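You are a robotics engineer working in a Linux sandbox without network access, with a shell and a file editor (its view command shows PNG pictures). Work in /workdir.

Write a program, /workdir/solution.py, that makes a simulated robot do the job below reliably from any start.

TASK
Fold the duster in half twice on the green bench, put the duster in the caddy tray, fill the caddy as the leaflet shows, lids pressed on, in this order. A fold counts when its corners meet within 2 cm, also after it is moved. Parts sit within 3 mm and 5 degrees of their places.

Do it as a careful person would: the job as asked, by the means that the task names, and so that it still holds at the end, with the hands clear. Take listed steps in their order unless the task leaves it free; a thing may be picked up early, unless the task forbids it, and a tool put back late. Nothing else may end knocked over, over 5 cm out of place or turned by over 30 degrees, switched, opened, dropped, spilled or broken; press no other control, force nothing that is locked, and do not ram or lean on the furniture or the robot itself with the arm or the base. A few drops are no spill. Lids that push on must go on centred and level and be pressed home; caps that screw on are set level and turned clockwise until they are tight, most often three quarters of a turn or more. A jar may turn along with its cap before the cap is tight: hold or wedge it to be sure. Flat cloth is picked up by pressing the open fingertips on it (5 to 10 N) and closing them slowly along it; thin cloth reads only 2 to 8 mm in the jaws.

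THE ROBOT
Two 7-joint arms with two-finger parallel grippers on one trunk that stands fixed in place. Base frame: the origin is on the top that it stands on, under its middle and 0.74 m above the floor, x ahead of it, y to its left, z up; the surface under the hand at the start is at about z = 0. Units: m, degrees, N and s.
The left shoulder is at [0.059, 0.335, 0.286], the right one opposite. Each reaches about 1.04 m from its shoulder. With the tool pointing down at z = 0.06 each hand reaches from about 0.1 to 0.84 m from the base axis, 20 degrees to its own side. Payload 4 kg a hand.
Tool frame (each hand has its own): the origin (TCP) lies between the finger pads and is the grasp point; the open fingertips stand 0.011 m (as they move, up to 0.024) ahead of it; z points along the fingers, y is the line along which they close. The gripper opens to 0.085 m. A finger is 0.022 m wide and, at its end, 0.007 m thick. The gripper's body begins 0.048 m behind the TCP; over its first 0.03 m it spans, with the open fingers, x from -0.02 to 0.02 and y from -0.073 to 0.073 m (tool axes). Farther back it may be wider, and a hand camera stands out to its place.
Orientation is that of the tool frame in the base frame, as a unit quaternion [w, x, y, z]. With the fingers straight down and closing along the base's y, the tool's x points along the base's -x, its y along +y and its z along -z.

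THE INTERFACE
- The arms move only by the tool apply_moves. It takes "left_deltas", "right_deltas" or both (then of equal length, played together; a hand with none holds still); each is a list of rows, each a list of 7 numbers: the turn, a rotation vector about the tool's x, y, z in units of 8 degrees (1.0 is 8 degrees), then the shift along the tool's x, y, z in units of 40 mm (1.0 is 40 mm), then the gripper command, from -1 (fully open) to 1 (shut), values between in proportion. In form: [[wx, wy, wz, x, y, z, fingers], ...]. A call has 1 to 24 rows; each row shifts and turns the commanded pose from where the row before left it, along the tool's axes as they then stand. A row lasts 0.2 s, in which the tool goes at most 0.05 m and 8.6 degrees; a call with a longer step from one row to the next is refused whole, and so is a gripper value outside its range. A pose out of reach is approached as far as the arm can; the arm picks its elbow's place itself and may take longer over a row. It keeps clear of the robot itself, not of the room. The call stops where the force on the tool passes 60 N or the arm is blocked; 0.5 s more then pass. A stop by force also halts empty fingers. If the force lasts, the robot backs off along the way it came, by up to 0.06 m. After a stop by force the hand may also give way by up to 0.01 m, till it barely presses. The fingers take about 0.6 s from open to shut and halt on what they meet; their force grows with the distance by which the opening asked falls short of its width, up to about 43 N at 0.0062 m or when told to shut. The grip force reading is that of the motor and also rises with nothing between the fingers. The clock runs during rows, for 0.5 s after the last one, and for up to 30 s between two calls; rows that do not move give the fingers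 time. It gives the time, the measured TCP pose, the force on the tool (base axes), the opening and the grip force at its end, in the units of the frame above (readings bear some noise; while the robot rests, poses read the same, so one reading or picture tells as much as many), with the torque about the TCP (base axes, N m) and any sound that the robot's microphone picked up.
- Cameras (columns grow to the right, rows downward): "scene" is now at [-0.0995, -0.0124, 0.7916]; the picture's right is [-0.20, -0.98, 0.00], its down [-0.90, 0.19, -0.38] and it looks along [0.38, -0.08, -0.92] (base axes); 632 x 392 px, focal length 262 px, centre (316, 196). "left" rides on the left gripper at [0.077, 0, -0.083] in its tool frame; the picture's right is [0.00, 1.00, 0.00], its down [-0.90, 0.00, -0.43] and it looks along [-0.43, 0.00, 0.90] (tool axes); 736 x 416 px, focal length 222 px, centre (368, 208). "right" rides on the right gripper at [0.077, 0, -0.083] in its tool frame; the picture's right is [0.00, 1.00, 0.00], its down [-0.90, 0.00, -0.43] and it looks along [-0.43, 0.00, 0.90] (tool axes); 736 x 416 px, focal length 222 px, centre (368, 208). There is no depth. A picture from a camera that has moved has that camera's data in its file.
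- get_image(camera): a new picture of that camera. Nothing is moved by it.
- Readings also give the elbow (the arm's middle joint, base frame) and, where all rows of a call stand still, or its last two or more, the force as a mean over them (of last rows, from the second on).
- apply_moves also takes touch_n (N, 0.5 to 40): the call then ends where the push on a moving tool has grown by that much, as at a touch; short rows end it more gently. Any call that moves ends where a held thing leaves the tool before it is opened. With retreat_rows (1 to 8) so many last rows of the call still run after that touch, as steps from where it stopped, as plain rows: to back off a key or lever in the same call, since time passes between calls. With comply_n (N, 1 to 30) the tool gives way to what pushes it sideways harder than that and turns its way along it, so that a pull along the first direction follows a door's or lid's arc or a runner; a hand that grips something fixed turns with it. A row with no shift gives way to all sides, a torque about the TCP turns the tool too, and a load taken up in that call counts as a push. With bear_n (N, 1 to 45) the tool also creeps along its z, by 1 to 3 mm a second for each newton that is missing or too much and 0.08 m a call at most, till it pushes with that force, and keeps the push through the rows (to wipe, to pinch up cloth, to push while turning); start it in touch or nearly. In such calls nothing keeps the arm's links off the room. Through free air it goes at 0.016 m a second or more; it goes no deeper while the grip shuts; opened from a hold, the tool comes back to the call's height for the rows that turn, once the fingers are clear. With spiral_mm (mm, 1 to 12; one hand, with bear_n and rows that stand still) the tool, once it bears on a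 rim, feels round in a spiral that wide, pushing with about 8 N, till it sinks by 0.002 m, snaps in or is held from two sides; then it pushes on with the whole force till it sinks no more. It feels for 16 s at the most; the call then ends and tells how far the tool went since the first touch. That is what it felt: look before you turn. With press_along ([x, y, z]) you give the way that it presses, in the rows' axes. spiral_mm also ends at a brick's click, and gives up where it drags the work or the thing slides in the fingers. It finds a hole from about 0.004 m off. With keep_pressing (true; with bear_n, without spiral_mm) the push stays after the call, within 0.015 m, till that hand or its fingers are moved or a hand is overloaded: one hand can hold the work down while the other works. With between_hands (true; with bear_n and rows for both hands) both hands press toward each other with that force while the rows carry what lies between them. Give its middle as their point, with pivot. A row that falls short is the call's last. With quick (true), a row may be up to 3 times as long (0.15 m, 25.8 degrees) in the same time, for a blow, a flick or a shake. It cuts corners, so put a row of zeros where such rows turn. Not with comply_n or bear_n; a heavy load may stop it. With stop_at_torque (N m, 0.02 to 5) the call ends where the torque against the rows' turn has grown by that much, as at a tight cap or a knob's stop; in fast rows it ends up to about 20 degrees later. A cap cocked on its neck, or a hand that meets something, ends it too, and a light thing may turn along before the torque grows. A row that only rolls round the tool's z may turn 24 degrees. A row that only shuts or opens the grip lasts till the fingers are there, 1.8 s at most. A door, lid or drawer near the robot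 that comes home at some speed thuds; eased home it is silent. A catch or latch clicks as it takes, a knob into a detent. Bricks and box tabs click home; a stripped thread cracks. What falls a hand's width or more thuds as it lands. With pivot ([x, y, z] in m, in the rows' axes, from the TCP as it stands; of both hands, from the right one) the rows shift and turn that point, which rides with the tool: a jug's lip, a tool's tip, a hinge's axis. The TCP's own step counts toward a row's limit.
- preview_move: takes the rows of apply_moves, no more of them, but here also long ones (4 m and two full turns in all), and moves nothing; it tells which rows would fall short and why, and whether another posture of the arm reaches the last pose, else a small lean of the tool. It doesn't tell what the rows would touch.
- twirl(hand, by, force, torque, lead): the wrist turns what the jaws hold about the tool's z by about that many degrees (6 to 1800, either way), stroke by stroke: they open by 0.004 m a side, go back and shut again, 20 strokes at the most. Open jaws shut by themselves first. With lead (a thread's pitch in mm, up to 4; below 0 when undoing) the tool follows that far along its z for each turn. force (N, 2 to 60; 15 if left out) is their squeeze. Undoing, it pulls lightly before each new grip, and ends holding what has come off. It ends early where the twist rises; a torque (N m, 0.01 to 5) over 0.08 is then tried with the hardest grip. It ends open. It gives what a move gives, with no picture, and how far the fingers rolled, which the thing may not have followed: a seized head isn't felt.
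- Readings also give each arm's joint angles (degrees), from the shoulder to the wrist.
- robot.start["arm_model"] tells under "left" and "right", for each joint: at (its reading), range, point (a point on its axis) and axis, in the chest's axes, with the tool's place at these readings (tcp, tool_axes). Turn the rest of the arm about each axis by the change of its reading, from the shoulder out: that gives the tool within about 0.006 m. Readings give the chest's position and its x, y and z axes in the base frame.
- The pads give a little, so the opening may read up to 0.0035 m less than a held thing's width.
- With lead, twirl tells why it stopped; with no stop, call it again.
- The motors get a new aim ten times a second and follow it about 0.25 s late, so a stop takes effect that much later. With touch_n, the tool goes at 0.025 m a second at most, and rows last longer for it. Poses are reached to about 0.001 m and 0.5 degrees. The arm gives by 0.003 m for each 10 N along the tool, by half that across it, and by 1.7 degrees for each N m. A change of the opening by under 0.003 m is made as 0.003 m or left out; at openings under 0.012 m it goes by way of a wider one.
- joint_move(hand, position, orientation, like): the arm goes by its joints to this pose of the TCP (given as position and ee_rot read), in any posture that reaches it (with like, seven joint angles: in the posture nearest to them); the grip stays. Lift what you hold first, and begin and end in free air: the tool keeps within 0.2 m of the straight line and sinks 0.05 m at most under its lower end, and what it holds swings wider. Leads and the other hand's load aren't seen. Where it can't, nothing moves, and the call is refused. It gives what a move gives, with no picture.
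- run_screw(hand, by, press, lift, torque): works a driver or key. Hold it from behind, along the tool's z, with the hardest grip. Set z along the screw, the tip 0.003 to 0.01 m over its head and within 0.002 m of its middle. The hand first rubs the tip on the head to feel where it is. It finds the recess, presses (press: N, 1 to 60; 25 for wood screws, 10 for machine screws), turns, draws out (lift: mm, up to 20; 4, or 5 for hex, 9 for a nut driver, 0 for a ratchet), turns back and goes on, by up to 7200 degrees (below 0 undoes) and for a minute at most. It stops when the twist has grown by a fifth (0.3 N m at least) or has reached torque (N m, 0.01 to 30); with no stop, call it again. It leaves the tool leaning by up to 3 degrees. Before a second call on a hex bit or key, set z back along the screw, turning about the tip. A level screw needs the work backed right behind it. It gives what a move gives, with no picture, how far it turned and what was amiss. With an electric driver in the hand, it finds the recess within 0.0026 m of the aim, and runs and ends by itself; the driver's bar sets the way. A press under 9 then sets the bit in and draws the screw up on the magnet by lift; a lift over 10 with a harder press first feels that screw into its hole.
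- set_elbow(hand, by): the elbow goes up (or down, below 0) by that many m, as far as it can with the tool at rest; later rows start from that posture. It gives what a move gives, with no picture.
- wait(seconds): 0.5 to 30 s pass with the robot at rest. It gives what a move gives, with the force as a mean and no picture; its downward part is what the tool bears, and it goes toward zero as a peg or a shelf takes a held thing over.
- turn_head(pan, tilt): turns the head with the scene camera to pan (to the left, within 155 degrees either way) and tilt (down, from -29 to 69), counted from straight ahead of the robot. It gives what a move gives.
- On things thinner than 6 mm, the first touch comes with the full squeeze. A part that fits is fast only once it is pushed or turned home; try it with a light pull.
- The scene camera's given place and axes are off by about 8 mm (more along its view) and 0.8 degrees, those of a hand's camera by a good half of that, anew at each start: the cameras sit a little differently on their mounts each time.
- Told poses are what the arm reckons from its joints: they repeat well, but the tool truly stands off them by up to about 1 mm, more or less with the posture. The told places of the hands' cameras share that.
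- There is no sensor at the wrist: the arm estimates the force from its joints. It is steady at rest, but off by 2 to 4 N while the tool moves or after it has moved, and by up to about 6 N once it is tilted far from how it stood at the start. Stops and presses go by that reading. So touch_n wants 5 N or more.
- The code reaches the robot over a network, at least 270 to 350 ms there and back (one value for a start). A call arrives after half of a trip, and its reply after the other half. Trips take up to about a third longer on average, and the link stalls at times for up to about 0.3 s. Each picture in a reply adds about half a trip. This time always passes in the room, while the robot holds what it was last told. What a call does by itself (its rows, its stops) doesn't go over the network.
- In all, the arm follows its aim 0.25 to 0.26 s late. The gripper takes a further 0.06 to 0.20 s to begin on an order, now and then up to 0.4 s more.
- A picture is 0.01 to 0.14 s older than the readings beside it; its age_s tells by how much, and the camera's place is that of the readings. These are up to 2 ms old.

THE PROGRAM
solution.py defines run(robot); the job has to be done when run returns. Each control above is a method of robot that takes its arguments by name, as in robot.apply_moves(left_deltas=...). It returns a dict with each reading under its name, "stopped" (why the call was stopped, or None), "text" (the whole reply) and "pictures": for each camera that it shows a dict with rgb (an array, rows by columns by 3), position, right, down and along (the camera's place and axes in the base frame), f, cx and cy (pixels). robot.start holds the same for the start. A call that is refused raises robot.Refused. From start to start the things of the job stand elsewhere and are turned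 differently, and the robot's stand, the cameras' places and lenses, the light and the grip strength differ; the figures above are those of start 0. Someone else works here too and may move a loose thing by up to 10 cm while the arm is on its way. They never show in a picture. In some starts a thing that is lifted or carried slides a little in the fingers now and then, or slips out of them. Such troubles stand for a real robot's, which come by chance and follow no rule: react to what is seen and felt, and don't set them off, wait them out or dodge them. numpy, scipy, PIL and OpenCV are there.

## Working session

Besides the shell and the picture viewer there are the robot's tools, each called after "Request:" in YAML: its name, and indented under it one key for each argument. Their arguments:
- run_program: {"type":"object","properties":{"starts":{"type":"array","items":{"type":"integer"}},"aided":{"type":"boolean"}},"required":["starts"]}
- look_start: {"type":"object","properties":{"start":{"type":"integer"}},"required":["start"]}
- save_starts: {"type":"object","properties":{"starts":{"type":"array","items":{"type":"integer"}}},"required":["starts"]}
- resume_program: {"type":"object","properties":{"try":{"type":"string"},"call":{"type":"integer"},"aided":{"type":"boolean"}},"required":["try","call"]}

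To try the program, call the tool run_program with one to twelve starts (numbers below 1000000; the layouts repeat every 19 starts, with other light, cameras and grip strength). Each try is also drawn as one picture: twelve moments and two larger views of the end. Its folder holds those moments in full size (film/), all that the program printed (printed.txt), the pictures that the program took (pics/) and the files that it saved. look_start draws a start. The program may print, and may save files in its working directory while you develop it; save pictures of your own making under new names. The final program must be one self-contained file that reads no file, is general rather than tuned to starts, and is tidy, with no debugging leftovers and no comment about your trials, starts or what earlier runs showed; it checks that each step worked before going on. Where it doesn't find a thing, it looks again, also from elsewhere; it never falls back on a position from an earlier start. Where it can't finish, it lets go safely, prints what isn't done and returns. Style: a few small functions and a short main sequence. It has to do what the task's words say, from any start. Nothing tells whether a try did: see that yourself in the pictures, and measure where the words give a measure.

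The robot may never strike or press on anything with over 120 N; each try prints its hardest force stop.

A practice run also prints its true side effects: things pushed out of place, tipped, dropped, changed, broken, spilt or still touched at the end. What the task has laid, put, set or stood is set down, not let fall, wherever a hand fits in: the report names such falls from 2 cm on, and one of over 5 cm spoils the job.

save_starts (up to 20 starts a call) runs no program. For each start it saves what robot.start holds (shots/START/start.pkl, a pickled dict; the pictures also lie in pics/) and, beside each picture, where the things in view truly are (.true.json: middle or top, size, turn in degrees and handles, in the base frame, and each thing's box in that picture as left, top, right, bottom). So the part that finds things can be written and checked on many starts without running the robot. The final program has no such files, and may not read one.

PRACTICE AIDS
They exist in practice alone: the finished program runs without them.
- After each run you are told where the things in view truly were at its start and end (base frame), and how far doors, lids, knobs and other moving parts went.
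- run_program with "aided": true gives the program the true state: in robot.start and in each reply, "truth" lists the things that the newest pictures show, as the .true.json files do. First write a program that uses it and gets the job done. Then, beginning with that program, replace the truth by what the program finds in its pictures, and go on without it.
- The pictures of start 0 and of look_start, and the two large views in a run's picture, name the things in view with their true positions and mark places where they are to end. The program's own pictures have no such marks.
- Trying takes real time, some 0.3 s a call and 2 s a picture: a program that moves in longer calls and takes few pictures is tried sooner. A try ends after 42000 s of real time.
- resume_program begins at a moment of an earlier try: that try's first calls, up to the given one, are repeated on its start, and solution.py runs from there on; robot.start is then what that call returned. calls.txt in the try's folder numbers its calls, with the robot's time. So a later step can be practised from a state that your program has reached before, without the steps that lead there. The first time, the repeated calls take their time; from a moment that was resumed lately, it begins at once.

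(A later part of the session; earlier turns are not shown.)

Request:
run_program:
  starts: [537,538,539,540,541,542,543,544,545,546,547,548]

```text
start 537: the program ran to its end; ended at 1107 s after 479 calls; force stops 0; side effects: none; picture: runs/130_start537/film.png
truly, at the start (base frame, m): duster middle [0.403, 0.285, 0.016], its own corners [[0.307, 0.26, 0.001], [0.335, 0.346, 0.01], [0.473, 0.257, 0.001], [0.415, 0.185, 0.001]], 25% lying open; green bench top [0.375, -0.185, 0.0], turned 90.0 degrees; caddy tray top [0.415, -0.128, 0.018], turned 90.0 degrees; small oil bottle middle [0.269, -0.388, 0.053], turned 101.0 degrees; small cleaner bottle middle [0.571, -0.51, 0.015], turned -112.0 degrees; small cream bottle middle [0.47, -0.549, 0.015], turned -179.0 degrees; polish tin middle [0.208, -0.05, 0.026], turned -23.0 degrees; polish tin middle [0.192, -0.128, 0.021], turned -96.0 degrees; shine brush middle [0.194, -0.45, 0.025], turned 162.0 degrees; polish knob middle [0.315, -0.553, 0.014], turned -170.0 degrees; polish lid middle [0.228, -0.31, 0.017], turned 36.0 degrees; polish lid middle [0.25, -0.231, 0.017], turned 90.0 degrees; care caddy middle [0.415, -0.207, 0.026], turned -90.0 degrees; caddy board middle [0.365, -0.255, 0.006], turned -90.0 degrees; caddy leaflet middle [0.666, -0.245, 0.133], turned -91.0 degrees
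truly, at the end (base frame, m): duster middle [0.405, -0.124, 0.021], its own corners [[0.334, -0.055, 0.026], [0.339, -0.052, 0.019], [0.333, -0.057, 0.024], [0.332, -0.058, 0.026]], 27% lying open; green bench top [0.375, -0.185, 0.0], turned 90.0 degrees; caddy tray top [0.415, -0.128, 0.018], turned 90.0 degrees; small oil bottle middle [0.485, -0.262, 0.059], turned 89.0 degrees; small cleaner bottle middle [0.485, -0.31, 0.059], turned -104.0 degrees; small cream bottle middle [0.485, -0.357, 0.059], turned 166.0 degrees; polish tin middle [0.42, -0.271, 0.032], turned -56.0 degrees; polish tin middle [0.418, -0.349, 0.032], turned -96.0 degrees; shine brush middle [0.349, -0.285, 0.034], turned 91.0 degrees; polish knob middle [0.349, -0.36, 0.041], turned 105.0 degrees; polish lid middle [0.42, -0.271, 0.042], turned 34.0 degrees; polish lid middle [0.418, -0.349, 0.042], turned 92.0 degrees; caddy board middle [0.365, -0.255, 0.006], turned -90.0 degrees; care caddy middle [0.415, -0.207, 0.026], turned -90.0 degrees; leather coin purse middle [0.405, 0.496, 0.008], turned -4.0 degrees; caddy leaflet middle [0.666, -0.245, 0.133], turned -91.0 degrees
truly, parts that move: brown mailer right inner wall turns from 90 (shut) to 0 (open) degrees: 0 at the start, 0 to 0 on the way, 0 at the end; brown mailer right wall top turns from 90 (shut) to 0 (open) degrees: 0 at the start, 0 to 0 on the way, 0 at the end; brown mailer right outer wall turns from 90 (shut) to 0 (open) degrees: -0 at the start, -0 to -0 on the way, -0 at the end
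The duster lies folded in the tray and the caddy is filled.

start 538: the program ran to its end; ended at 1138 s after 473 calls; force stops 0; side effects: none; picture: runs/130_start538/film.png
truly, at the start (base frame, m): duster middle [0.351, 0.312, 0.018], its own corners [[0.27, 0.253, 0.003], [0.262, 0.338, 0.017], [0.457, 0.339, 0.001], [0.426, 0.237, 0.001]], 25% lying open; green bench top [0.375, -0.185, 0.0], turned 90.0 degrees; caddy tray top [0.415, -0.128, 0.018], turned 90.0 degrees; small oil bottle middle [0.218, -0.531, 0.015], turned 0.0 degrees; small cleaner bottle middle [0.213, -0.439, 0.053], turned -131.0 degrees; small cream bottle middle [0.378, -0.417, 0.053], turned -77.0 degrees; polish tin middle [0.216, -0.031, 0.026], turned -171.0 degrees; polish tin middle [0.275, -0.105, 0.026], turned -167.0 degrees; shine brush middle [0.443, -0.52, 0.014], turned 6.0 degrees; polish knob middle [0.312, -0.48, 0.035], turned 154.0 degrees; polish lid middle [0.24, -0.338, 0.017], turned 67.0 degrees; polish lid middle [0.2, -0.24, 0.015], turned 103.0 degrees; care caddy middle [0.415, -0.207, 0.026], turned -90.0 degrees; caddy board middle [0.365, -0.255, 0.006], turned -90.0 degrees; caddy leaflet middle [0.652, -0.183, 0.133], turned -89.0 degrees
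truly, at the end (base frame, m): duster middle [0.415, -0.121, 0.021], its own corners [[0.348, -0.048, 0.024], [0.358, -0.042, 0.019], [0.346, -0.046, 0.02], [0.345, -0.05, 0.022]], 27% lying open; green bench top [0.375, -0.185, 0.0], turned 90.0 degrees; caddy tray top [0.415, -0.128, 0.018], turned 90.0 degrees; small oil bottle middle [0.485, -0.262, 0.059], turned -21.0 degrees; small cleaner bottle middle [0.485, -0.31, 0.059], turned -68.0 degrees; small cream bottle middle [0.485, -0.357, 0.059], turned -89.0 degrees; polish tin middle [0.419, -0.271, 0.032], turned 179.0 degrees; polish tin middle [0.419, -0.349, 0.032], turned -156.0 degrees; shine brush middle [0.349, -0.285, 0.034], turned -90.0 degrees; polish knob middle [0.349, -0.358, 0.041], turned 143.0 degrees; polish lid middle [0.419, -0.271, 0.042], turned 60.0 degrees; polish lid middle [0.419, -0.349, 0.042], turned 103.0 degrees; caddy board middle [0.365, -0.255, 0.006], turned -90.0 degrees; care caddy middle [0.415, -0.207, 0.026], turned -90.0 degrees; leather coin purse middle [0.405, 0.496, 0.008], turned -4.0 degrees; balm tin middle [0.275, 0.496, 0.008], turned -85.0 degrees
truly, parts that move: brown mailer right inner wall turns from 90 (shut) to 0 (open) degrees: 0 at the start, 0 to 0 on the way, 0 at the end; brown mailer right wall top turns from 90 (shut) to 0 (open) degrees: 0 at the start, 0 to 0 on the way, 0 at the end; brown mailer right outer wall turns from 90 (shut) to 0 (open) degrees: -0 at the start, -0 to -0 on the way, -0 at the end
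brown tin: stopped in row 21 (right hand): the held thing left the tool; the commanded pose is now the measured one; trying again
cleaner bottle: stopped in row 11 (right hand): the held thing left the tool; the commanded pose is now the measured one; trying again
The duster lies folded in the tray and the caddy is filled.

start 539: the program ran to its end; ended at 887 s after 381 calls; force stops 0; side effects: none; picture: runs/130_start539/film.png
truly, at the start (base frame, m): duster middle [0.412, 0.358, 0.016], its own corners [[0.336, 0.303, 0.001], [0.322, 0.392, 0.011], [0.486, 0.348, 0.001], [0.445, 0.264, 0.001]], 25% lying open; green bench top [0.375, -0.085, 0.0], turned 90.0 degrees; caddy tray top [0.415, -0.028, 0.018], turned 90.0 degrees; small oil bottle middle [0.386, -0.407, 0.041], turned -50.0 degrees; small cleaner bottle middle [0.522, -0.345, 0.053], turned -94.0 degrees; small cream bottle middle [0.327, -0.431, 0.015], turned 0.0 degrees; polish tin middle [0.231, 0.093, 0.021], turned -31.0 degrees; polish tin middle [0.213, -0.015, 0.026], turned -40.0 degrees; shine brush middle [0.209, -0.311, 0.028], turned 47.0 degrees; polish knob middle [0.218, -0.386, 0.035], turned -31.0 degrees; polish lid middle [0.25, -0.217, 0.017], turned 90.0 degrees; polish lid middle [0.25, -0.131, 0.017], turned 90.0 degrees; care caddy middle [0.415, -0.107, 0.026], turned -90.0 degrees; caddy board middle [0.365, -0.155, 0.006], turned -90.0 degrees; caddy leaflet middle [0.648, -0.083, 0.133], turned -92.0 degrees
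truly, at the end (base frame, m): duster middle [0.416, -0.014, 0.021], its own corners [[0.351, 0.06, 0.024], [0.357, 0.063, 0.019], [0.347, 0.06, 0.02], [0.347, 0.058, 0.022]], 27% lying open; green bench top [0.375, -0.085, 0.0], turned 90.0 degrees; caddy tray top [0.418, -0.022, 0.018], turned 90.0 degrees; small oil bottle middle [0.487, -0.156, 0.059], turned -48.0 degrees; small cleaner bottle middle [0.487, -0.205, 0.059], turned -76.0 degrees; small cream bottle middle [0.486, -0.252, 0.059], turned -28.0 degrees; polish tin middle [0.42, -0.165, 0.032], turned -35.0 degrees; polish tin middle [0.42, -0.242, 0.032], turned -32.0 degrees; shine brush middle [0.352, -0.177, 0.034], turned 89.0 degrees; polish knob middle [0.351, -0.252, 0.041], turned -38.0 degrees; polish lid middle [0.42, -0.165, 0.042], turned 80.0 degrees; polish lid middle [0.42, -0.242, 0.042], turned 84.0 degrees; caddy board middle [0.365, -0.155, 0.006], turned -90.0 degrees; care caddy middle [0.418, -0.101, 0.026], turned -90.0 degrees; leather coin purse middle [0.405, 0.596, 0.008], turned -4.0 degrees; caddy leaflet middle [0.648, -0.083, 0.133], turned -92.0 degrees
truly, parts that move: brown mailer right inner wall turns from 90 (shut) to 0 (open) degrees: 0 at the start, 0 to 0 on the way, 0 at the end; brown mailer right wall top turns from 90 (shut) to 0 (open) degrees: 0 at the start, 0 to 0 on the way, 0 at the end; brown mailer right lid wing turns from 90 (shut) to 0 (open) degrees: 0 at the start, 0 to 0 on the way, 0 at the end
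black tin: the black tin does not sit in its place; trying again
The duster lies folded in the tray and the caddy is filled.

start 540: the program ran to its end; ended at 821 s after 356 calls; force stops 0; side effects: none; picture: runs/130_start540/film.png
truly, at the start (base frame, m): duster middle [0.329, 0.331, 0.017], its own corners [[0.239, 0.271, 0.006], [0.24, 0.351, 0.009], [0.41, 0.35, 0.001], [0.349, 0.234, 0.001]], 25% lying open; green bench top [0.375, -0.185, 0.0], turned 90.0 degrees; caddy tray top [0.415, -0.128, 0.018], turned 90.0 degrees; small oil bottle middle [0.452, -0.418, 0.053], turned -179.0 degrees; small cleaner bottle middle [0.504, -0.44, 0.053], turned -78.0 degrees; small cream bottle middle [0.315, -0.532, 0.015], turned -176.0 degrees; polish tin middle [0.256, -0.041, 0.026], turned -117.0 degrees; polish tin middle [0.25, -0.145, 0.026], turned -90.0 degrees; shine brush middle [0.165, -0.433, 0.014], turned 77.0 degrees; polish knob middle [0.373, -0.43, 0.035], turned 89.0 degrees; polish lid middle [0.221, -0.317, 0.017], turned -162.0 degrees; polish lid middle [0.214, -0.237, 0.017], turned 175.0 degrees; care caddy middle [0.415, -0.207, 0.026], turned -90.0 degrees; caddy board middle [0.365, -0.255, 0.006], turned -90.0 degrees; caddy leaflet middle [0.675, -0.188, 0.133], turned -90.0 degrees
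truly, at the end (base frame, m): duster middle [0.41, -0.124, 0.021], its own corners [[0.342, -0.053, 0.024], [0.347, -0.051, 0.019], [0.336, -0.053, 0.019], [0.336, -0.055, 0.021]], 27% lying open; green bench top [0.375, -0.185, 0.0], turned 90.0 degrees; caddy tray top [0.415, -0.128, 0.018], turned 90.0 degrees; small oil bottle middle [0.485, -0.261, 0.059], turned -179.0 degrees; small cleaner bottle middle [0.485, -0.31, 0.059], turned -69.0 degrees; small cream bottle middle [0.485, -0.357, 0.059], turned 177.0 degrees; polish tin middle [0.418, -0.271, 0.032], turned -157.0 degrees; polish tin middle [0.419, -0.348, 0.032], turned -86.0 degrees; shine brush middle [0.35, -0.284, 0.034], turned 90.0 degrees; polish knob middle [0.349, -0.359, 0.041], turned 95.0 degrees; polish lid middle [0.418, -0.271, 0.042], turned -145.0 degrees; polish lid middle [0.419, -0.348, 0.042], turned -178.0 degrees; caddy board middle [0.365, -0.255, 0.006], turned -90.0 degrees; care caddy middle [0.415, -0.207, 0.026], turned -90.0 degrees; leather coin purse middle [0.405, 0.496, 0.008], turned -4.0 degrees; balm tin middle [0.275, 0.496, 0.008], turned -85.0 degrees
truly, parts that move: brown mailer right inner wall turns from 90 (shut) to 0 (open) degrees: 0 at the start, 0 to 0 on the way, 0 at the end; brown mailer right lid wing turns from 90 (shut) to 0 (open) degrees: 0 at the start, 0 to 0 on the way, 0 at the end; brown mailer right wall top turns from 90 (shut) to 0 (open) degrees: 0 at the start, 0 to 0 on the way, 0 at the end
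The duster lies folded in the tray and the caddy is filled.

start 541: the program ran to its end; ended at 875 s after 396 calls; force stops 0; side effects: none; picture: runs/130_start541/film.png
truly, at the start (base frame, m): duster middle [0.386, 0.369, 0.02], its own corners [[0.314, 0.285, 0.023], [0.292, 0.362, 0.003], [0.452, 0.376, 0.001], [0.446, 0.29, 0.001]], 22% lying open; green bench top [0.325, -0.135, 0.0], turned 90.0 degrees; caddy tray top [0.365, -0.078, 0.018], turned 90.0 degrees; small oil bottle middle [0.375, -0.395, 0.053], turned -90.0 degrees; small cleaner bottle middle [0.304, -0.398, 0.053], turned 67.0 degrees; small cream bottle middle [0.253, -0.502, 0.015], turned 0.0 degrees; polish tin middle [0.163, 0.011, 0.026], turned -155.0 degrees; polish tin middle [0.192, -0.105, 0.026], turned 150.0 degrees; polish knob middle [0.451, -0.387, 0.035], turned 124.0 degrees; polish lid middle [0.2, -0.267, 0.017], turned 90.0 degrees; polish lid middle [0.2, -0.181, 0.017], turned 90.0 degrees; caddy leaflet middle [0.613, -0.191, 0.133], turned -88.0 degrees; care caddy middle [0.365, -0.157, 0.026], turned -90.0 degrees; caddy board middle [0.315, -0.205, 0.006], turned -90.0 degrees
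truly, at the end (base frame, m): duster middle [0.364, -0.071, 0.022], its own corners [[0.298, 0.004, 0.024], [0.306, 0.007, 0.019], [0.294, -0.006, 0.02], [0.292, 0.001, 0.021]], 26% lying open; green bench top [0.325, -0.135, 0.0], turned 90.0 degrees; caddy tray top [0.365, -0.078, 0.018], turned 90.0 degrees; small oil bottle middle [0.436, -0.213, 0.059], turned -78.0 degrees; small cleaner bottle middle [0.436, -0.26, 0.059], turned 64.0 degrees; small cream bottle middle [0.435, -0.307, 0.059], turned -21.0 degrees; polish tin middle [0.368, -0.221, 0.032], turned -170.0 degrees; polish tin middle [0.369, -0.299, 0.032], turned 157.0 degrees; shine brush middle [0.299, -0.235, 0.034], turned -90.0 degrees; polish knob middle [0.299, -0.31, 0.041], turned 137.0 degrees; polish lid middle [0.368, -0.221, 0.042], turned 85.0 degrees; polish lid middle [0.369, -0.299, 0.042], turned 79.0 degrees; caddy board middle [0.315, -0.205, 0.006], turned -90.0 degrees; care caddy middle [0.365, -0.157, 0.026], turned -90.0 degrees; leather coin purse middle [0.355, 0.546, 0.008], turned -4.0 degrees; caddy leaflet middle [0.613, -0.191, 0.133], turned -88.0 degrees
truly, parts that move: brown mailer right inner wall turns from 90 (shut) to 0 (open) degrees: 0 at the start, 0 to 0 on the way, 0 at the end; brown mailer right back ear turns from 90 (shut) to 0 (open) degrees: 0 at the start, 0 to 0 on the way, 0 at the end; brown mailer right wall top turns from 90 (shut) to 0 (open) degrees: 0 at the start, 0 to 0 on the way, 0 at the end
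The duster lies folded in the tray and the caddy is filled.

start 542: the program ran to its end; ended at 816 s after 361 calls; force stops 0; side effects: none; picture: runs/130_start542/film.png
truly, at the start (base frame, m): duster middle [0.441, 0.405, 0.019], its own corners [[0.345, 0.358, 0.005], [0.352, 0.431, 0.021], [0.513, 0.407, 0.001], [0.47, 0.313, 0.001]], 22% lying open; green bench top [0.375, -0.085, 0.0], turned 90.0 degrees; caddy tray top [0.415, -0.028, 0.018], turned 90.0 degrees; small oil bottle middle [0.475, -0.448, 0.015], turned -1.0 degrees; small cleaner bottle middle [0.471, -0.32, 0.053], turned -169.0 degrees; small cream bottle middle [0.401, -0.351, 0.053], turned 106.0 degrees; polish tin middle [0.228, 0.046, 0.026], turned 33.0 degrees; polish tin middle [0.195, -0.053, 0.022], turned -79.0 degrees; shine brush middle [0.222, -0.296, 0.028], turned 14.0 degrees; polish knob middle [0.265, -0.365, 0.035], turned 45.0 degrees; polish lid middle [0.199, -0.215, 0.015], turned -52.0 degrees; polish lid middle [0.208, -0.129, 0.017], turned -83.0 degrees; care caddy middle [0.415, -0.107, 0.026], turned -90.0 degrees; caddy board middle [0.365, -0.155, 0.006], turned -90.0 degrees; caddy leaflet middle [0.66, -0.137, 0.133], turned -85.0 degrees
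truly, at the end (base frame, m): duster middle [0.416, -0.026, 0.021], its own corners [[0.35, 0.049, 0.024], [0.355, 0.05, 0.019], [0.347, 0.048, 0.022], [0.346, 0.046, 0.023]], 27% lying open; green bench top [0.375, -0.085, 0.0], turned 90.0 degrees; caddy tray top [0.415, -0.028, 0.018], turned 90.0 degrees; small oil bottle middle [0.486, -0.162, 0.059], turned 166.0 degrees; small cleaner bottle middle [0.486, -0.21, 0.059], turned -151.0 degrees; small cream bottle middle [0.485, -0.258, 0.059], turned 93.0 degrees; polish tin middle [0.418, -0.171, 0.032], turned -14.0 degrees; polish tin middle [0.418, -0.249, 0.032], turned -76.0 degrees; shine brush middle [0.35, -0.185, 0.034], turned 90.0 degrees; polish knob middle [0.35, -0.259, 0.041], turned 29.0 degrees; polish lid middle [0.418, -0.171, 0.042], turned -50.0 degrees; polish lid middle [0.418, -0.249, 0.042], turned -89.0 degrees; caddy board middle [0.365, -0.155, 0.006], turned -90.0 degrees; care caddy middle [0.415, -0.107, 0.026], turned -90.0 degrees; leather coin purse middle [0.405, 0.596, 0.008], turned -4.0 degrees; caddy leaflet middle [0.66, -0.137, 0.133], turned -85.0 degrees
truly, parts that move: brown mailer right outer wall turns from 90 (shut) to 0 (open) degrees: -0 at the start, -0 to -0 on the way, -0 at the end; brown mailer right front ear turns from 90 (shut) to 0 (open) degrees: -0 at the start, -0 to -0 on the way, -0 at the end; brown mailer right inner wall turns from 90 (shut) to 0 (open) degrees: 0 at the start, 0 to 0 on the way, 0 at the end
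The duster lies folded in the tray and the caddy is filled.

start 543: the program ran to its end; ended at 1046 s after 446 calls; force stops 0; side effects: none; picture: runs/130_start543/film.png
truly, at the start (base frame, m): duster middle [0.379, 0.326, 0.018], its own corners [[0.305, 0.291, 0.001], [0.297, 0.374, 0.004], [0.428, 0.318, 0.001], [0.387, 0.228, 0.001]], 25% lying open; green bench top [0.325, -0.135, 0.0], turned 90.0 degrees; caddy tray top [0.365, -0.078, 0.018], turned 90.0 degrees; small oil bottle middle [0.445, -0.492, 0.015], turned -1.0 degrees; small cleaner bottle middle [0.375, -0.374, 0.053], turned 85.0 degrees; small cream bottle middle [0.338, -0.421, 0.053], turned -10.0 degrees; polish tin middle [0.2, -0.01, 0.026], turned -90.0 degrees; polish tin middle [0.2, -0.095, 0.026], turned -90.0 degrees; shine brush middle [0.157, -0.412, 0.028], turned 84.0 degrees; polish knob middle [0.271, -0.419, 0.035], turned 89.0 degrees; polish lid middle [0.188, -0.288, 0.017], turned -101.0 degrees; polish lid middle [0.171, -0.174, 0.017], turned 169.0 degrees; caddy leaflet middle [0.609, -0.124, 0.133], turned -85.0 degrees; care caddy middle [0.365, -0.157, 0.026], turned -90.0 degrees; caddy board middle [0.315, -0.205, 0.006], turned -90.0 degrees
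truly, at the end (base frame, m): duster middle [0.36, -0.072, 0.022], its own corners [[0.291, -0.001, 0.024], [0.3, 0.006, 0.019], [0.287, -0.006, 0.022], [0.286, -0.004, 0.024]], 27% lying open; green bench top [0.325, -0.135, 0.0], turned 90.0 degrees; caddy tray top [0.365, -0.079, 0.018], turned 90.0 degrees; small oil bottle middle [0.434, -0.212, 0.059], turned 9.0 degrees; small cleaner bottle middle [0.434, -0.26, 0.059], turned 108.0 degrees; small cream bottle middle [0.436, -0.309, 0.059], turned -55.0 degrees; polish tin middle [0.367, -0.221, 0.032], turned -70.0 degrees; polish tin middle [0.368, -0.299, 0.032], turned -89.0 degrees; shine brush middle [0.299, -0.235, 0.034], turned 90.0 degrees; polish knob middle [0.299, -0.31, 0.041], turned 102.0 degrees; polish lid middle [0.367, -0.221, 0.042], turned -93.0 degrees; polish lid middle [0.368, -0.299, 0.042], turned -178.0 degrees; caddy board middle [0.315, -0.205, 0.006], turned -90.0 degrees; care caddy middle [0.365, -0.158, 0.026], turned -90.0 degrees; leather coin purse middle [0.355, 0.546, 0.008], turned -4.0 degrees; caddy leaflet middle [0.609, -0.124, 0.133], turned -85.0 degrees
truly, parts that move: brown mailer right inner wall turns from 90 (shut) to 0 (open) degrees: 0 at the start, 0 to 0 on the way, 0 at the end; brown mailer right wall top turns from 90 (shut) to 0 (open) degrees: 0 at the start, 0 to 0 on the way, 0 at the end
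brown lid: the brown lid is not where it should be; trying again
The duster lies folded in the tray and the caddy is filled.

start 544: the program ran to its end; ended at 2097 s after 846 calls; force stops 0; side effects: none; picture: runs/130_start544/film.png
truly, at the start (base frame, m): duster middle [0.398, 0.289, 0.018], its own corners [[0.33, 0.22, 0.01], [0.308, 0.315, 0.005], [0.453, 0.268, 0.025], [0.455, 0.212, 0.001]], 21% lying open; green bench top [0.375, -0.185, 0.0], turned 90.0 degrees; caddy tray top [0.415, -0.128, 0.018], turned 90.0 degrees; small oil bottle middle [0.221, -0.546, 0.015], turned 180.0 degrees; small cleaner bottle middle [0.499, -0.549, 0.015], turned -180.0 degrees; small cream bottle middle [0.346, -0.538, 0.015], turned 178.0 degrees; polish tin middle [0.25, -0.06, 0.026], turned -90.0 degrees; polish tin middle [0.25, -0.145, 0.026], turned -90.0 degrees; shine brush middle [0.237, -0.427, 0.028], turned -90.0 degrees; polish knob middle [0.409, -0.53, 0.014], turned 6.0 degrees; polish lid middle [0.218, -0.314, 0.017], turned 170.0 degrees; polish lid middle [0.219, -0.219, 0.017], turned 100.0 degrees; care caddy middle [0.415, -0.207, 0.026], turned -90.0 degrees; caddy board middle [0.365, -0.255, 0.006], turned -90.0 degrees; caddy leaflet middle [0.649, -0.196, 0.133], turned -88.0 degrees
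truly, at the end (base frame, m): duster middle [0.409, -0.13, 0.022], its own corners [[0.332, -0.069, 0.022], [0.341, -0.068, 0.032], [0.342, -0.057, 0.019], [0.334, -0.061, 0.021]], 26% lying open; green bench top [0.375, -0.185, 0.0], turned 90.0 degrees; caddy tray top [0.414, -0.129, 0.018], turned 90.0 degrees; small oil bottle middle [0.483, -0.263, 0.059], turned 111.0 degrees; small cleaner bottle middle [0.484, -0.311, 0.059], turned 117.0 degrees; small cream bottle middle [0.483, -0.359, 0.059], turned 69.0 degrees; polish tin middle [0.417, -0.272, 0.032], turned -55.0 degrees; polish tin middle [0.416, -0.351, 0.032], turned -76.0 degrees; shine brush middle [0.348, -0.286, 0.034], turned -90.0 degrees; polish knob middle [0.347, -0.36, 0.041], turned -24.0 degrees; polish lid middle [0.417, -0.272, 0.042], turned 176.0 degrees; polish lid middle [0.416, -0.351, 0.042], turned 96.0 degrees; caddy board middle [0.365, -0.255, 0.006], turned -90.0 degrees; care caddy middle [0.414, -0.208, 0.026], turned -90.0 degrees; leather coin purse middle [0.405, 0.496, 0.008], turned -4.0 degrees; balm tin middle [0.275, 0.496, 0.008], turned -85.0 degrees
truly, parts that move: brown mailer right lid wing turns from 90 (shut) to 0 (open) degrees: 0 at the start, 0 to 0 on the way, 0 at the end; brown mailer right inner wall turns from 90 (shut) to 0 (open) degrees: 0 at the start, 0 to 0 on the way, 0 at the end; brown mailer right outer wall turns from 90 (shut) to 0 (open) degrees: -0 at the start, -0 to -0 on the way, -0 at the end; brown mailer right wall top turns from 90 (shut) to 0 (open) degrees: 0 at the start, 0 to 0 on the way, 0 at the end; brown mailer right front ear turns from 90 (shut) to 0 (open) degrees: -0 at the start, -0 to -0 on the way, -0 at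 the end
duster: the fingers closed on nothing; trying again
brown tin: the brown tin is not where it should be; trying again
brown tin: the brown tin is not where it should be; trying again
brown tin: the brown tin is not where it should be; trying again
The duster lies folded in the tray and the caddy is filled.

start 545: the program ran to its end; ended at 1829 s after 613 calls; force stops 0; side effects: none; picture: runs/130_start545/film.png
truly, at the start (base frame, m): duster middle [0.453, 0.41, 0.02], its own corners [[0.364, 0.356, 0.011], [0.371, 0.443, 0.003], [0.518, 0.391, 0.001], [0.481, 0.317, 0.001]], 21% lying open; green bench top [0.375, -0.085, 0.0], turned 90.0 degrees; caddy tray top [0.415, -0.028, 0.018], turned 90.0 degrees; small oil bottle middle [0.475, -0.372, 0.053], turned 134.0 degrees; small cleaner bottle middle [0.365, -0.335, 0.053], turned 68.0 degrees; small cream bottle middle [0.164, -0.337, 0.015], turned 89.0 degrees; polish tin middle [0.271, 0.028, 0.026], turned -87.0 degrees; polish tin middle [0.195, 0.014, 0.022], turned -17.0 degrees; shine brush middle [0.276, -0.332, 0.028], turned 4.0 degrees; polish knob middle [0.318, -0.459, 0.014], turned 170.0 degrees; polish lid middle [0.25, -0.217, 0.017], turned 90.0 degrees; polish lid middle [0.215, -0.116, 0.017], turned -87.0 degrees; care caddy middle [0.415, -0.107, 0.026], turned -90.0 degrees; caddy board middle [0.365, -0.155, 0.006], turned -90.0 degrees; caddy leaflet middle [0.65, -0.174, 0.133], turned -89.0 degrees
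truly, at the end (base frame, m): duster middle [0.408, -0.021, 0.021], its own corners [[0.341, 0.05, 0.024], [0.342, 0.051, 0.019], [0.335, 0.049, 0.02], [0.335, 0.049, 0.022]], 26% lying open; green bench top [0.375, -0.085, 0.0], turned 90.0 degrees; caddy tray top [0.415, -0.028, 0.018], turned 90.0 degrees; small oil bottle middle [0.486, -0.162, 0.059], turned 126.0 degrees; small cleaner bottle middle [0.486, -0.209, 0.059], turned 118.0 degrees; small cream bottle middle [0.486, -0.258, 0.059], turned -69.0 degrees; polish tin middle [0.417, -0.171, 0.032], turned -57.0 degrees; polish tin middle [0.418, -0.249, 0.032], turned 50.0 degrees; shine brush middle [0.35, -0.185, 0.034], turned 91.0 degrees; polish knob middle [0.349, -0.26, 0.041], turned -117.0 degrees; polish lid middle [0.417, -0.171, 0.042], turned 98.0 degrees; polish lid middle [0.418, -0.249, 0.042], turned -88.0 degrees; caddy board middle [0.365, -0.155, 0.006], turned -90.0 degrees; care caddy middle [0.415, -0.107, 0.026], turned -90.0 degrees; caddy leaflet middle [0.65, -0.174, 0.133], turned -89.0 degrees; leather coin purse middle [0.405, 0.596, 0.008], turned -4.0 degrees
truly, parts that move: brown mailer right inner wall turns from 90 (shut) to 0 (open) degrees: 0 at the start, 0 to 0 on the way, 0 at the end; brown mailer right wall top turns from 90 (shut) to 0 (open) degrees: 0 at the start, 0 to 0 on the way, 0 at the end; brown mailer right front ear turns from 90 (shut) to 0 (open) degrees: -0 at the start, -0 to -0 on the way, -0 at the end; brown mailer right lid wing turns from 90 (shut) to 0 (open) degrees: 0 at the start, 0 to 0 on the way, 0 at the end
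black tin: the black tin is not where it should be; trying again
The duster lies folded in the tray and the caddy is filled.

start 546: the program ran to its end; ended at 972 s after 401 calls; force stops 0; side effects: none; picture: runs/130_start546/film.png
truly, at the start (base frame, m): duster middle [0.422, 0.319, 0.019], its own corners [[0.34, 0.262, 0.001], [0.331, 0.354, 0.009], [0.495, 0.312, 0.001], [0.468, 0.227, 0.001]], 25% lying open; green bench top [0.375, -0.185, 0.0], turned 90.0 degrees; caddy tray top [0.415, -0.128, 0.018], turned 90.0 degrees; small oil bottle middle [0.413, -0.546, 0.015], turned 0.0 degrees; small cleaner bottle middle [0.236, -0.42, 0.053], turned -17.0 degrees; small cream bottle middle [0.351, -0.425, 0.053], turned -45.0 degrees; polish tin middle [0.24, -0.041, 0.026], turned 76.0 degrees; polish tin middle [0.248, -0.127, 0.026], turned 31.0 degrees; polish knob middle [0.283, -0.546, 0.014], turned 8.0 degrees; polish lid middle [0.217, -0.323, 0.017], turned 165.0 degrees; polish lid middle [0.261, -0.221, 0.017], turned 140.0 degrees; care caddy middle [0.415, -0.207, 0.026], turned -90.0 degrees; caddy board middle [0.365, -0.255, 0.006], turned -90.0 degrees; caddy leaflet middle [0.671, -0.16, 0.133], turned -92.0 degrees
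truly, at the end (base frame, m): duster middle [0.418, -0.118, 0.022], its own corners [[0.357, -0.04, 0.024], [0.365, -0.039, 0.019], [0.354, -0.039, 0.02], [0.354, -0.043, 0.022]], 27% lying open; green bench top [0.375, -0.185, 0.0], turned 90.0 degrees; caddy tray top [0.415, -0.128, 0.018], turned 90.0 degrees; small oil bottle middle [0.486, -0.262, 0.059], turned 50.0 degrees; small cleaner bottle middle [0.486, -0.309, 0.059], turned -37.0 degrees; small cream bottle middle [0.486, -0.359, 0.059], turned -50.0 degrees; polish tin middle [0.418, -0.271, 0.032], turned 102.0 degrees; polish tin middle [0.419, -0.349, 0.032], turned 46.0 degrees; shine brush middle [0.349, -0.284, 0.034], turned -90.0 degrees; polish knob middle [0.35, -0.359, 0.041], turned -22.0 degrees; polish lid middle [0.418, -0.271, 0.042], turned 166.0 degrees; polish lid middle [0.419, -0.349, 0.042], turned 124.0 degrees; caddy board middle [0.365, -0.255, 0.006], turned -90.0 degrees; care caddy middle [0.415, -0.207, 0.026], turned -90.0 degrees; leather coin purse middle [0.405, 0.496, 0.008], turned -4.0 degrees; balm tin middle [0.275, 0.496, 0.008], turned -85.0 degrees
truly, parts that move: brown mailer right inner wall turns from 90 (shut) to 0 (open) degrees: 0 at the start, 0 to 0 on the way, 0 at the end; brown mailer right outer wall turns from 90 (shut) to 0 (open) degrees: -0 at the start, -0 to -0 on the way, -0 at the end; brown mailer right wall top turns from 90 (shut) to 0 (open) degrees: 0 at the start, 0 to 0 on the way, 0 at the end
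black tin: the black tin is not where it should be; trying again
The duster lies folded in the tray and the caddy is filled.

start 547: the program ran to its end; ended at 963 s after 421 calls; force stops 0; side effects: none; picture: runs/130_start547/film.png
truly, at the start (base frame, m): duster middle [0.378, 0.254, 0.018], its own corners [[0.296, 0.187, 0.016], [0.28, 0.258, 0.017], [0.452, 0.273, 0.001], [0.41, 0.158, 0.001]], 23% lying open; green bench top [0.375, -0.185, 0.0], turned 90.0 degrees; caddy tray top [0.415, -0.128, 0.018], turned 90.0 degrees; small oil bottle middle [0.379, -0.531, 0.015], turned 0.0 degrees; small cleaner bottle middle [0.29, -0.478, 0.053], turned 20.0 degrees; small cream bottle middle [0.436, -0.457, 0.053], turned -20.0 degrees; polish tin middle [0.234, -0.023, 0.026], turned 66.0 degrees; polish tin middle [0.25, -0.145, 0.026], turned -90.0 degrees; polish lid middle [0.192, -0.311, 0.013], turned -6.0 degrees; polish lid middle [0.25, -0.218, 0.017], turned -4.0 degrees; care caddy middle [0.415, -0.207, 0.026], turned -90.0 degrees; caddy board middle [0.365, -0.255, 0.006], turned -90.0 degrees; caddy leaflet middle [0.654, -0.172, 0.133], turned -89.0 degrees
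truly, at the end (base frame, m): duster middle [0.413, -0.117, 0.021], its own corners [[0.348, -0.042, 0.025], [0.354, -0.039, 0.019], [0.343, -0.043, 0.023], [0.345, -0.044, 0.025]], 27% lying open; green bench top [0.375, -0.185, 0.0], turned 90.0 degrees; caddy tray top [0.415, -0.128, 0.018], turned 90.0 degrees; small oil bottle middle [0.486, -0.262, 0.059], turned -178.0 degrees; small cleaner bottle middle [0.486, -0.309, 0.059], turned -5.0 degrees; small cream bottle middle [0.485, -0.358, 0.059], turned -24.0 degrees; polish tin middle [0.418, -0.271, 0.032], turned 61.0 degrees; polish tin middle [0.418, -0.348, 0.032], turned -77.0 degrees; shine brush middle [0.35, -0.284, 0.034], turned 90.0 degrees; polish knob middle [0.35, -0.359, 0.041], turned 34.0 degrees; polish lid middle [0.418, -0.271, 0.042], turned -5.0 degrees; polish lid middle [0.418, -0.348, 0.042], turned -18.0 degrees; caddy board middle [0.365, -0.255, 0.006], turned -90.0 degrees; care caddy middle [0.415, -0.207, 0.026], turned -90.0 degrees; leather coin purse middle [0.405, 0.496, 0.008], turned -4.0 degrees; balm tin middle [0.275, 0.496, 0.008], turned -85.0 degrees
truly, parts that move: brown mailer right inner wall turns from 90 (shut) to 0 (open) degrees: 0 at the start, 0 to 0 on the way, 0 at the end; brown mailer right wall top turns from 90 (shut) to 0 (open) degrees: 0 at the start, 0 to 0 on the way, 0 at the end; brown mailer right front ear turns from 90 (shut) to 0 (open) degrees: -0 at the start, -0 to -0 on the way, -0 at the end
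The duster lies folded in the tray and the caddy is filled.

start 548: the program ran to its end; ended at 1327 s after 619 calls; force stops 0; side effects: none; picture: runs/130_start548/film.png
truly, at the start (base frame, m): duster middle [0.372, 0.397, 0.021], its own corners [[0.32, 0.367, 0.001], [0.292, 0.436, 0.003], [0.402, 0.368, 0.029], [0.413, 0.305, 0.001]], 20% lying open; green bench top [0.375, -0.085, 0.0], turned 90.0 degrees; caddy tray top [0.415, -0.028, 0.018], turned 90.0 degrees; small oil bottle middle [0.309, -0.325, 0.053], turned 101.0 degrees; small cleaner bottle middle [0.486, -0.442, 0.015], turned -179.0 degrees; small cream bottle middle [0.36, -0.345, 0.053], turned -90.0 degrees; polish tin middle [0.196, 0.053, 0.023], turned 125.0 degrees; polish tin middle [0.25, -0.045, 0.026], turned -90.0 degrees; shine brush middle [0.206, -0.399, 0.025], turned 26.0 degrees; polish knob middle [0.363, -0.438, 0.014], turned -10.0 degrees; polish lid middle [0.25, -0.217, 0.017], turned 90.0 degrees; polish lid middle [0.226, -0.139, 0.017], turned -116.0 degrees; care caddy middle [0.415, -0.107, 0.026], turned -90.0 degrees; caddy board middle [0.365, -0.155, 0.006], turned -90.0 degrees; caddy leaflet middle [0.663, -0.095, 0.133], turned -87.0 degrees
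truly, at the end (base frame, m): duster middle [0.416, -0.026, 0.022], its own corners [[0.346, 0.042, 0.024], [0.374, 0.023, 0.022], [0.356, 0.056, 0.019], [0.352, 0.04, 0.035]], 27% lying open; green bench top [0.375, -0.085, 0.0], turned 90.0 degrees; caddy tray top [0.416, -0.028, 0.018], turned 90.0 degrees; small oil bottle middle [0.487, -0.162, 0.059], turned 94.0 degrees; small cleaner bottle middle [0.486, -0.211, 0.059], turned 99.0 degrees; small cream bottle middle [0.486, -0.259, 0.059], turned -99.0 degrees; polish tin middle [0.419, -0.171, 0.032], turned 161.0 degrees; polish tin middle [0.419, -0.25, 0.032], turned -97.0 degrees; shine brush middle [0.35, -0.186, 0.034], turned 90.0 degrees; polish knob middle [0.351, -0.259, 0.041], turned 63.0 degrees; polish lid middle [0.419, -0.171, 0.042], turned 106.0 degrees; polish lid middle [0.419, -0.25, 0.042], turned -124.0 degrees; caddy board middle [0.365, -0.155, 0.006], turned -90.0 degrees; care caddy middle [0.416, -0.107, 0.026], turned -90.0 degrees; leather coin purse middle [0.405, 0.596, 0.008], turned -4.0 degrees; balm tin middle [0.275, 0.596, 0.008], turned -85.0 degrees
truly, parts that move: brown mailer right inner wall turns from 90 (shut) to 0 (open) degrees: 0 at the start, 0 to 0 on the way, 0 at the end; brown mailer right lid wing turns from 90 (shut) to 0 (open) degrees: 0 at the start, 0 to 0 on the way, 0 at the end
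The duster lies folded in the tray and the caddy is filled.
```

```bash
cd /workdir && cmp solution.py dev/cand_130.py && cp solution.py dev/fallback_130.py && python3 - <<'E'
import numpy as np
E={537:([[.334,-.055,.026],[.339,-.052,.019],[.333,-.057,.024],[.332,-.058,.026]],(415,-207),[(485,-262),(485,-310),(485,-357),(420,-271),(418,-349),(349,-285),(349,-360)]),
538:([[.348,-.048,.024],[.358,-.042,.019],[.346,-.046,.02],[.345,-.05,.022]],(415,-207),[(485,-262),(485,-310),(485,-357),(419,-271),(419,-349),(349,-285),(349,-358)]),
539:([[.351,.06,.024],[.357,.063,.019],[.347,.06,.02],[.347,.058,.022]],(418,-101),[(487,-156),(487,-205),(486,-252),(420,-165),(420,-242),(352,-177),(351,-252)]),
540:([[.342,-.053,.024],[.347,-.051,.019],[.336,-.053,.019],[.336,-.055,.021]],(415,-207),[(485,-261),(485,-310),(485,-357),(418,-271),(419,-348),(350,-284),(349,-359)]),
541:([[.298,.004,.024],[.306,.007,.019],[.294,-.006,.02],[.292,.001,.021]],(365,-157),[(436,-213),(436,-260),(435,-307),(368,-221),(369,-299),(299,-235),(299,-310)]),
542:([[.35,.049,.024],[.355,.05,.019],[.347,.048,.022],[.346,.046,.023]],(415,-107),[(486,-162),(486,-210),(485,-258),(418,-171),(418,-249),(350,-185),(350,-259)]),
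543:([[.291,-.001,.024],[.3,.006,.019],[.287,-.006,.022],[.286,-.004,.024]],(365,-158),[(434,-212),(434,-260),(436,-309),(367,-221),(368,-299),(299,-235),(299,-310)]),
544:([[.332,-.069,.022],[.341,-.068,.032],[.342,-.057,.019],[.334,-.061,.021]],(414,-208),[(483,-263),(484,-311),(483,-359),(417,-272),(416,-351),(348,-286),(347,-360)]),
545:([[.341,.05,.024],[.342,.051,.019],[.335,.049,.02],[.335,.049,.022]],(415,-107),[(486,-162),(486,-209),(486,-258),(417,-171),(418,-249),(350,-185),(349,-260)]),
546:([[.357,-.04,.024],[.365,-.039,.019],[.354,-.039,.02],[.354,-.043,.022]],(415,-207),[(486,-262),(486,-309),(486,-359),(418,-271),(419,-349),(349,-284),(350,-359)]),
547:([[.348,-.042,.025],[.354,-.039,.019],[.343,-.043,.023],[.345,-.044,.025]],(415,-207),[(486,-262),(486,-309),(485,-358),(418,-271),(418,-348),(350,-284),(350,-359)]),
548:([[.346,.042,.024],[.374,.023,.022],[.356,.056,.019],[.352,.04,.035]],(416,-107),[(487,-162),(486,-211),(486,-259),(419,-171),(419,-250),(350,-186),(351,-259)])}
M=np.median([np.subtract(p,c) for _,c,p in E.values()],axis=0)
for s,(C,c,p) in E.items():
    C=np.array(C); L=[l.split() for l in open(f'runs/130_start{s}/calls.txt')]; t=[float(l[1]) for l in L]; k=[l[3] for l in L]; out=[];i=0
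    while i<len(L):
        j=i
        while j<len(L) and k[j]=='apply_moves': j+=1
        if j-i>=16 and j<len(L) and max(t[a]-t[a-1] for a in range(i,j))>20: out.append((j+1,j-i,round(t[j])))
        i=j+1
    print(s,'tray gap',round(np.linalg.norm(C[:,None]-C,axis=-1).max()*1000,1),'parts off',np.linalg.norm(np.subtract(p,c)-M,axis=1).max().round(1),'fold2 end',out)
E
cd dev && timeout 100 python3 t_tr3.py $(cd ../runs; ls -d 130_*); cat > t_tr4.py <<'E'
from useq import *
T=[]
for run in sys.argv[1:]:
    R=Run(run)
    for n,V,P in list(overviews(R,18))[-5:]:
        r=.19 if V.area>.4 else .11
        im=top(V,P,r,380); cv2.putText(im,f'{run[-3:]}:{n} hem {V.hem_depth*1000:.0f} a{V.area:.3f} fl{V.flaws} q{V.skew*1000:.0f} '+''.join('h' if c.hemmed else '-' for c in V.corners),(2,12),0,.45,(255,255,255),1); T.append(im)
T+=[T[0]*0]*(-len(T)%5); cv2.imwrite('/workdir/v/a.png',np.vstack([np.hstack(T[i:i+5]) for i in range(0,len(T),5)]))
E
timeout 100 python3 t_tr4.py 130_start548 130_start544
```

```text
537 tray gap 11.6 parts off 2.0 fold2 end [(179, 20, 434)]
538 tray gap 15.6 parts off 1.0 fold2 end [(163, 20, 390)]
539 tray gap 11.6 parts off 2.0 fold2 end [(142, 20, 338)]
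540 tray gap 11.9 parts off 1.4 fold2 end [(129, 20, 327)]
541 tray gap 17.7 parts off 1.1 fold2 end [(180, 20, 408)]
542 tray gap 10.6 parts off 1.0 fold2 end [(127, 20, 319)]
543 tray gap 17.9 parts off 1.8 fold2 end [(212, 20, 483)]
544 tray gap 17.1 parts off 1.5 fold2 end [(284, 20, 644), (481, 17, 1124)]
545 tray gap 7.9 parts off 1.4 fold2 end [(141, 20, 349)]
546 tray gap 12.1 parts off 1.4 fold2 end [(131, 20, 333)]
547 tray gap 12.4 parts off 1.4 fold2 end [(145, 20, 346)]
548 tray gap 37.7 parts off 1.0 fold2 end [(357, 20, 792)]
130_start537 [(2, '4', '294', 411), (4, '8', '156', 172), (4, '8', '157', 257)]
130_start538 [(2, '5', '295', 413), (4, '7', '154', 179), (4, '10', '157', 356)]
130_start539 [(2, '4', '296', 410), (4, '7', '153', 176), (4, '9', '156', 347)]
130_start540 [(2, '4', '296', 408), (4, '5', '155', 179), (4, '9', '159', 350)]
130_start541 [(2, '5', '296', 412), (4, '6', '155', 175), (4, '9', '157', 333)]
130_start542 [(2, '4', '293', 411), (4, '7', '155', 178), (4, '9', '157', 351)]
130_start543 [(2, '4', '295', 414), (4, '7', '153', 182), (4, '10', '157', 258)]
130_start544 [(2, '11', '300', 387), (None, '15', '159', 182), (4, '11', '158', 356)]
130_start545 [(2, '4', '296', 411), (4, '7', '155', 179), (4, '10', '156', 352)]
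130_start546 [(2, '4', '295', 408), (4, '8', '152', 177), (4, '9', '156', 351)]
130_start547 [(2, '4', '293', 410), (4, '6', '152', 177), (4, '9', '158', 283)]
130_start548 [(2, '4', '298', 414), (4, '8', '158', 166), (None, '15', '161', 331)]
```

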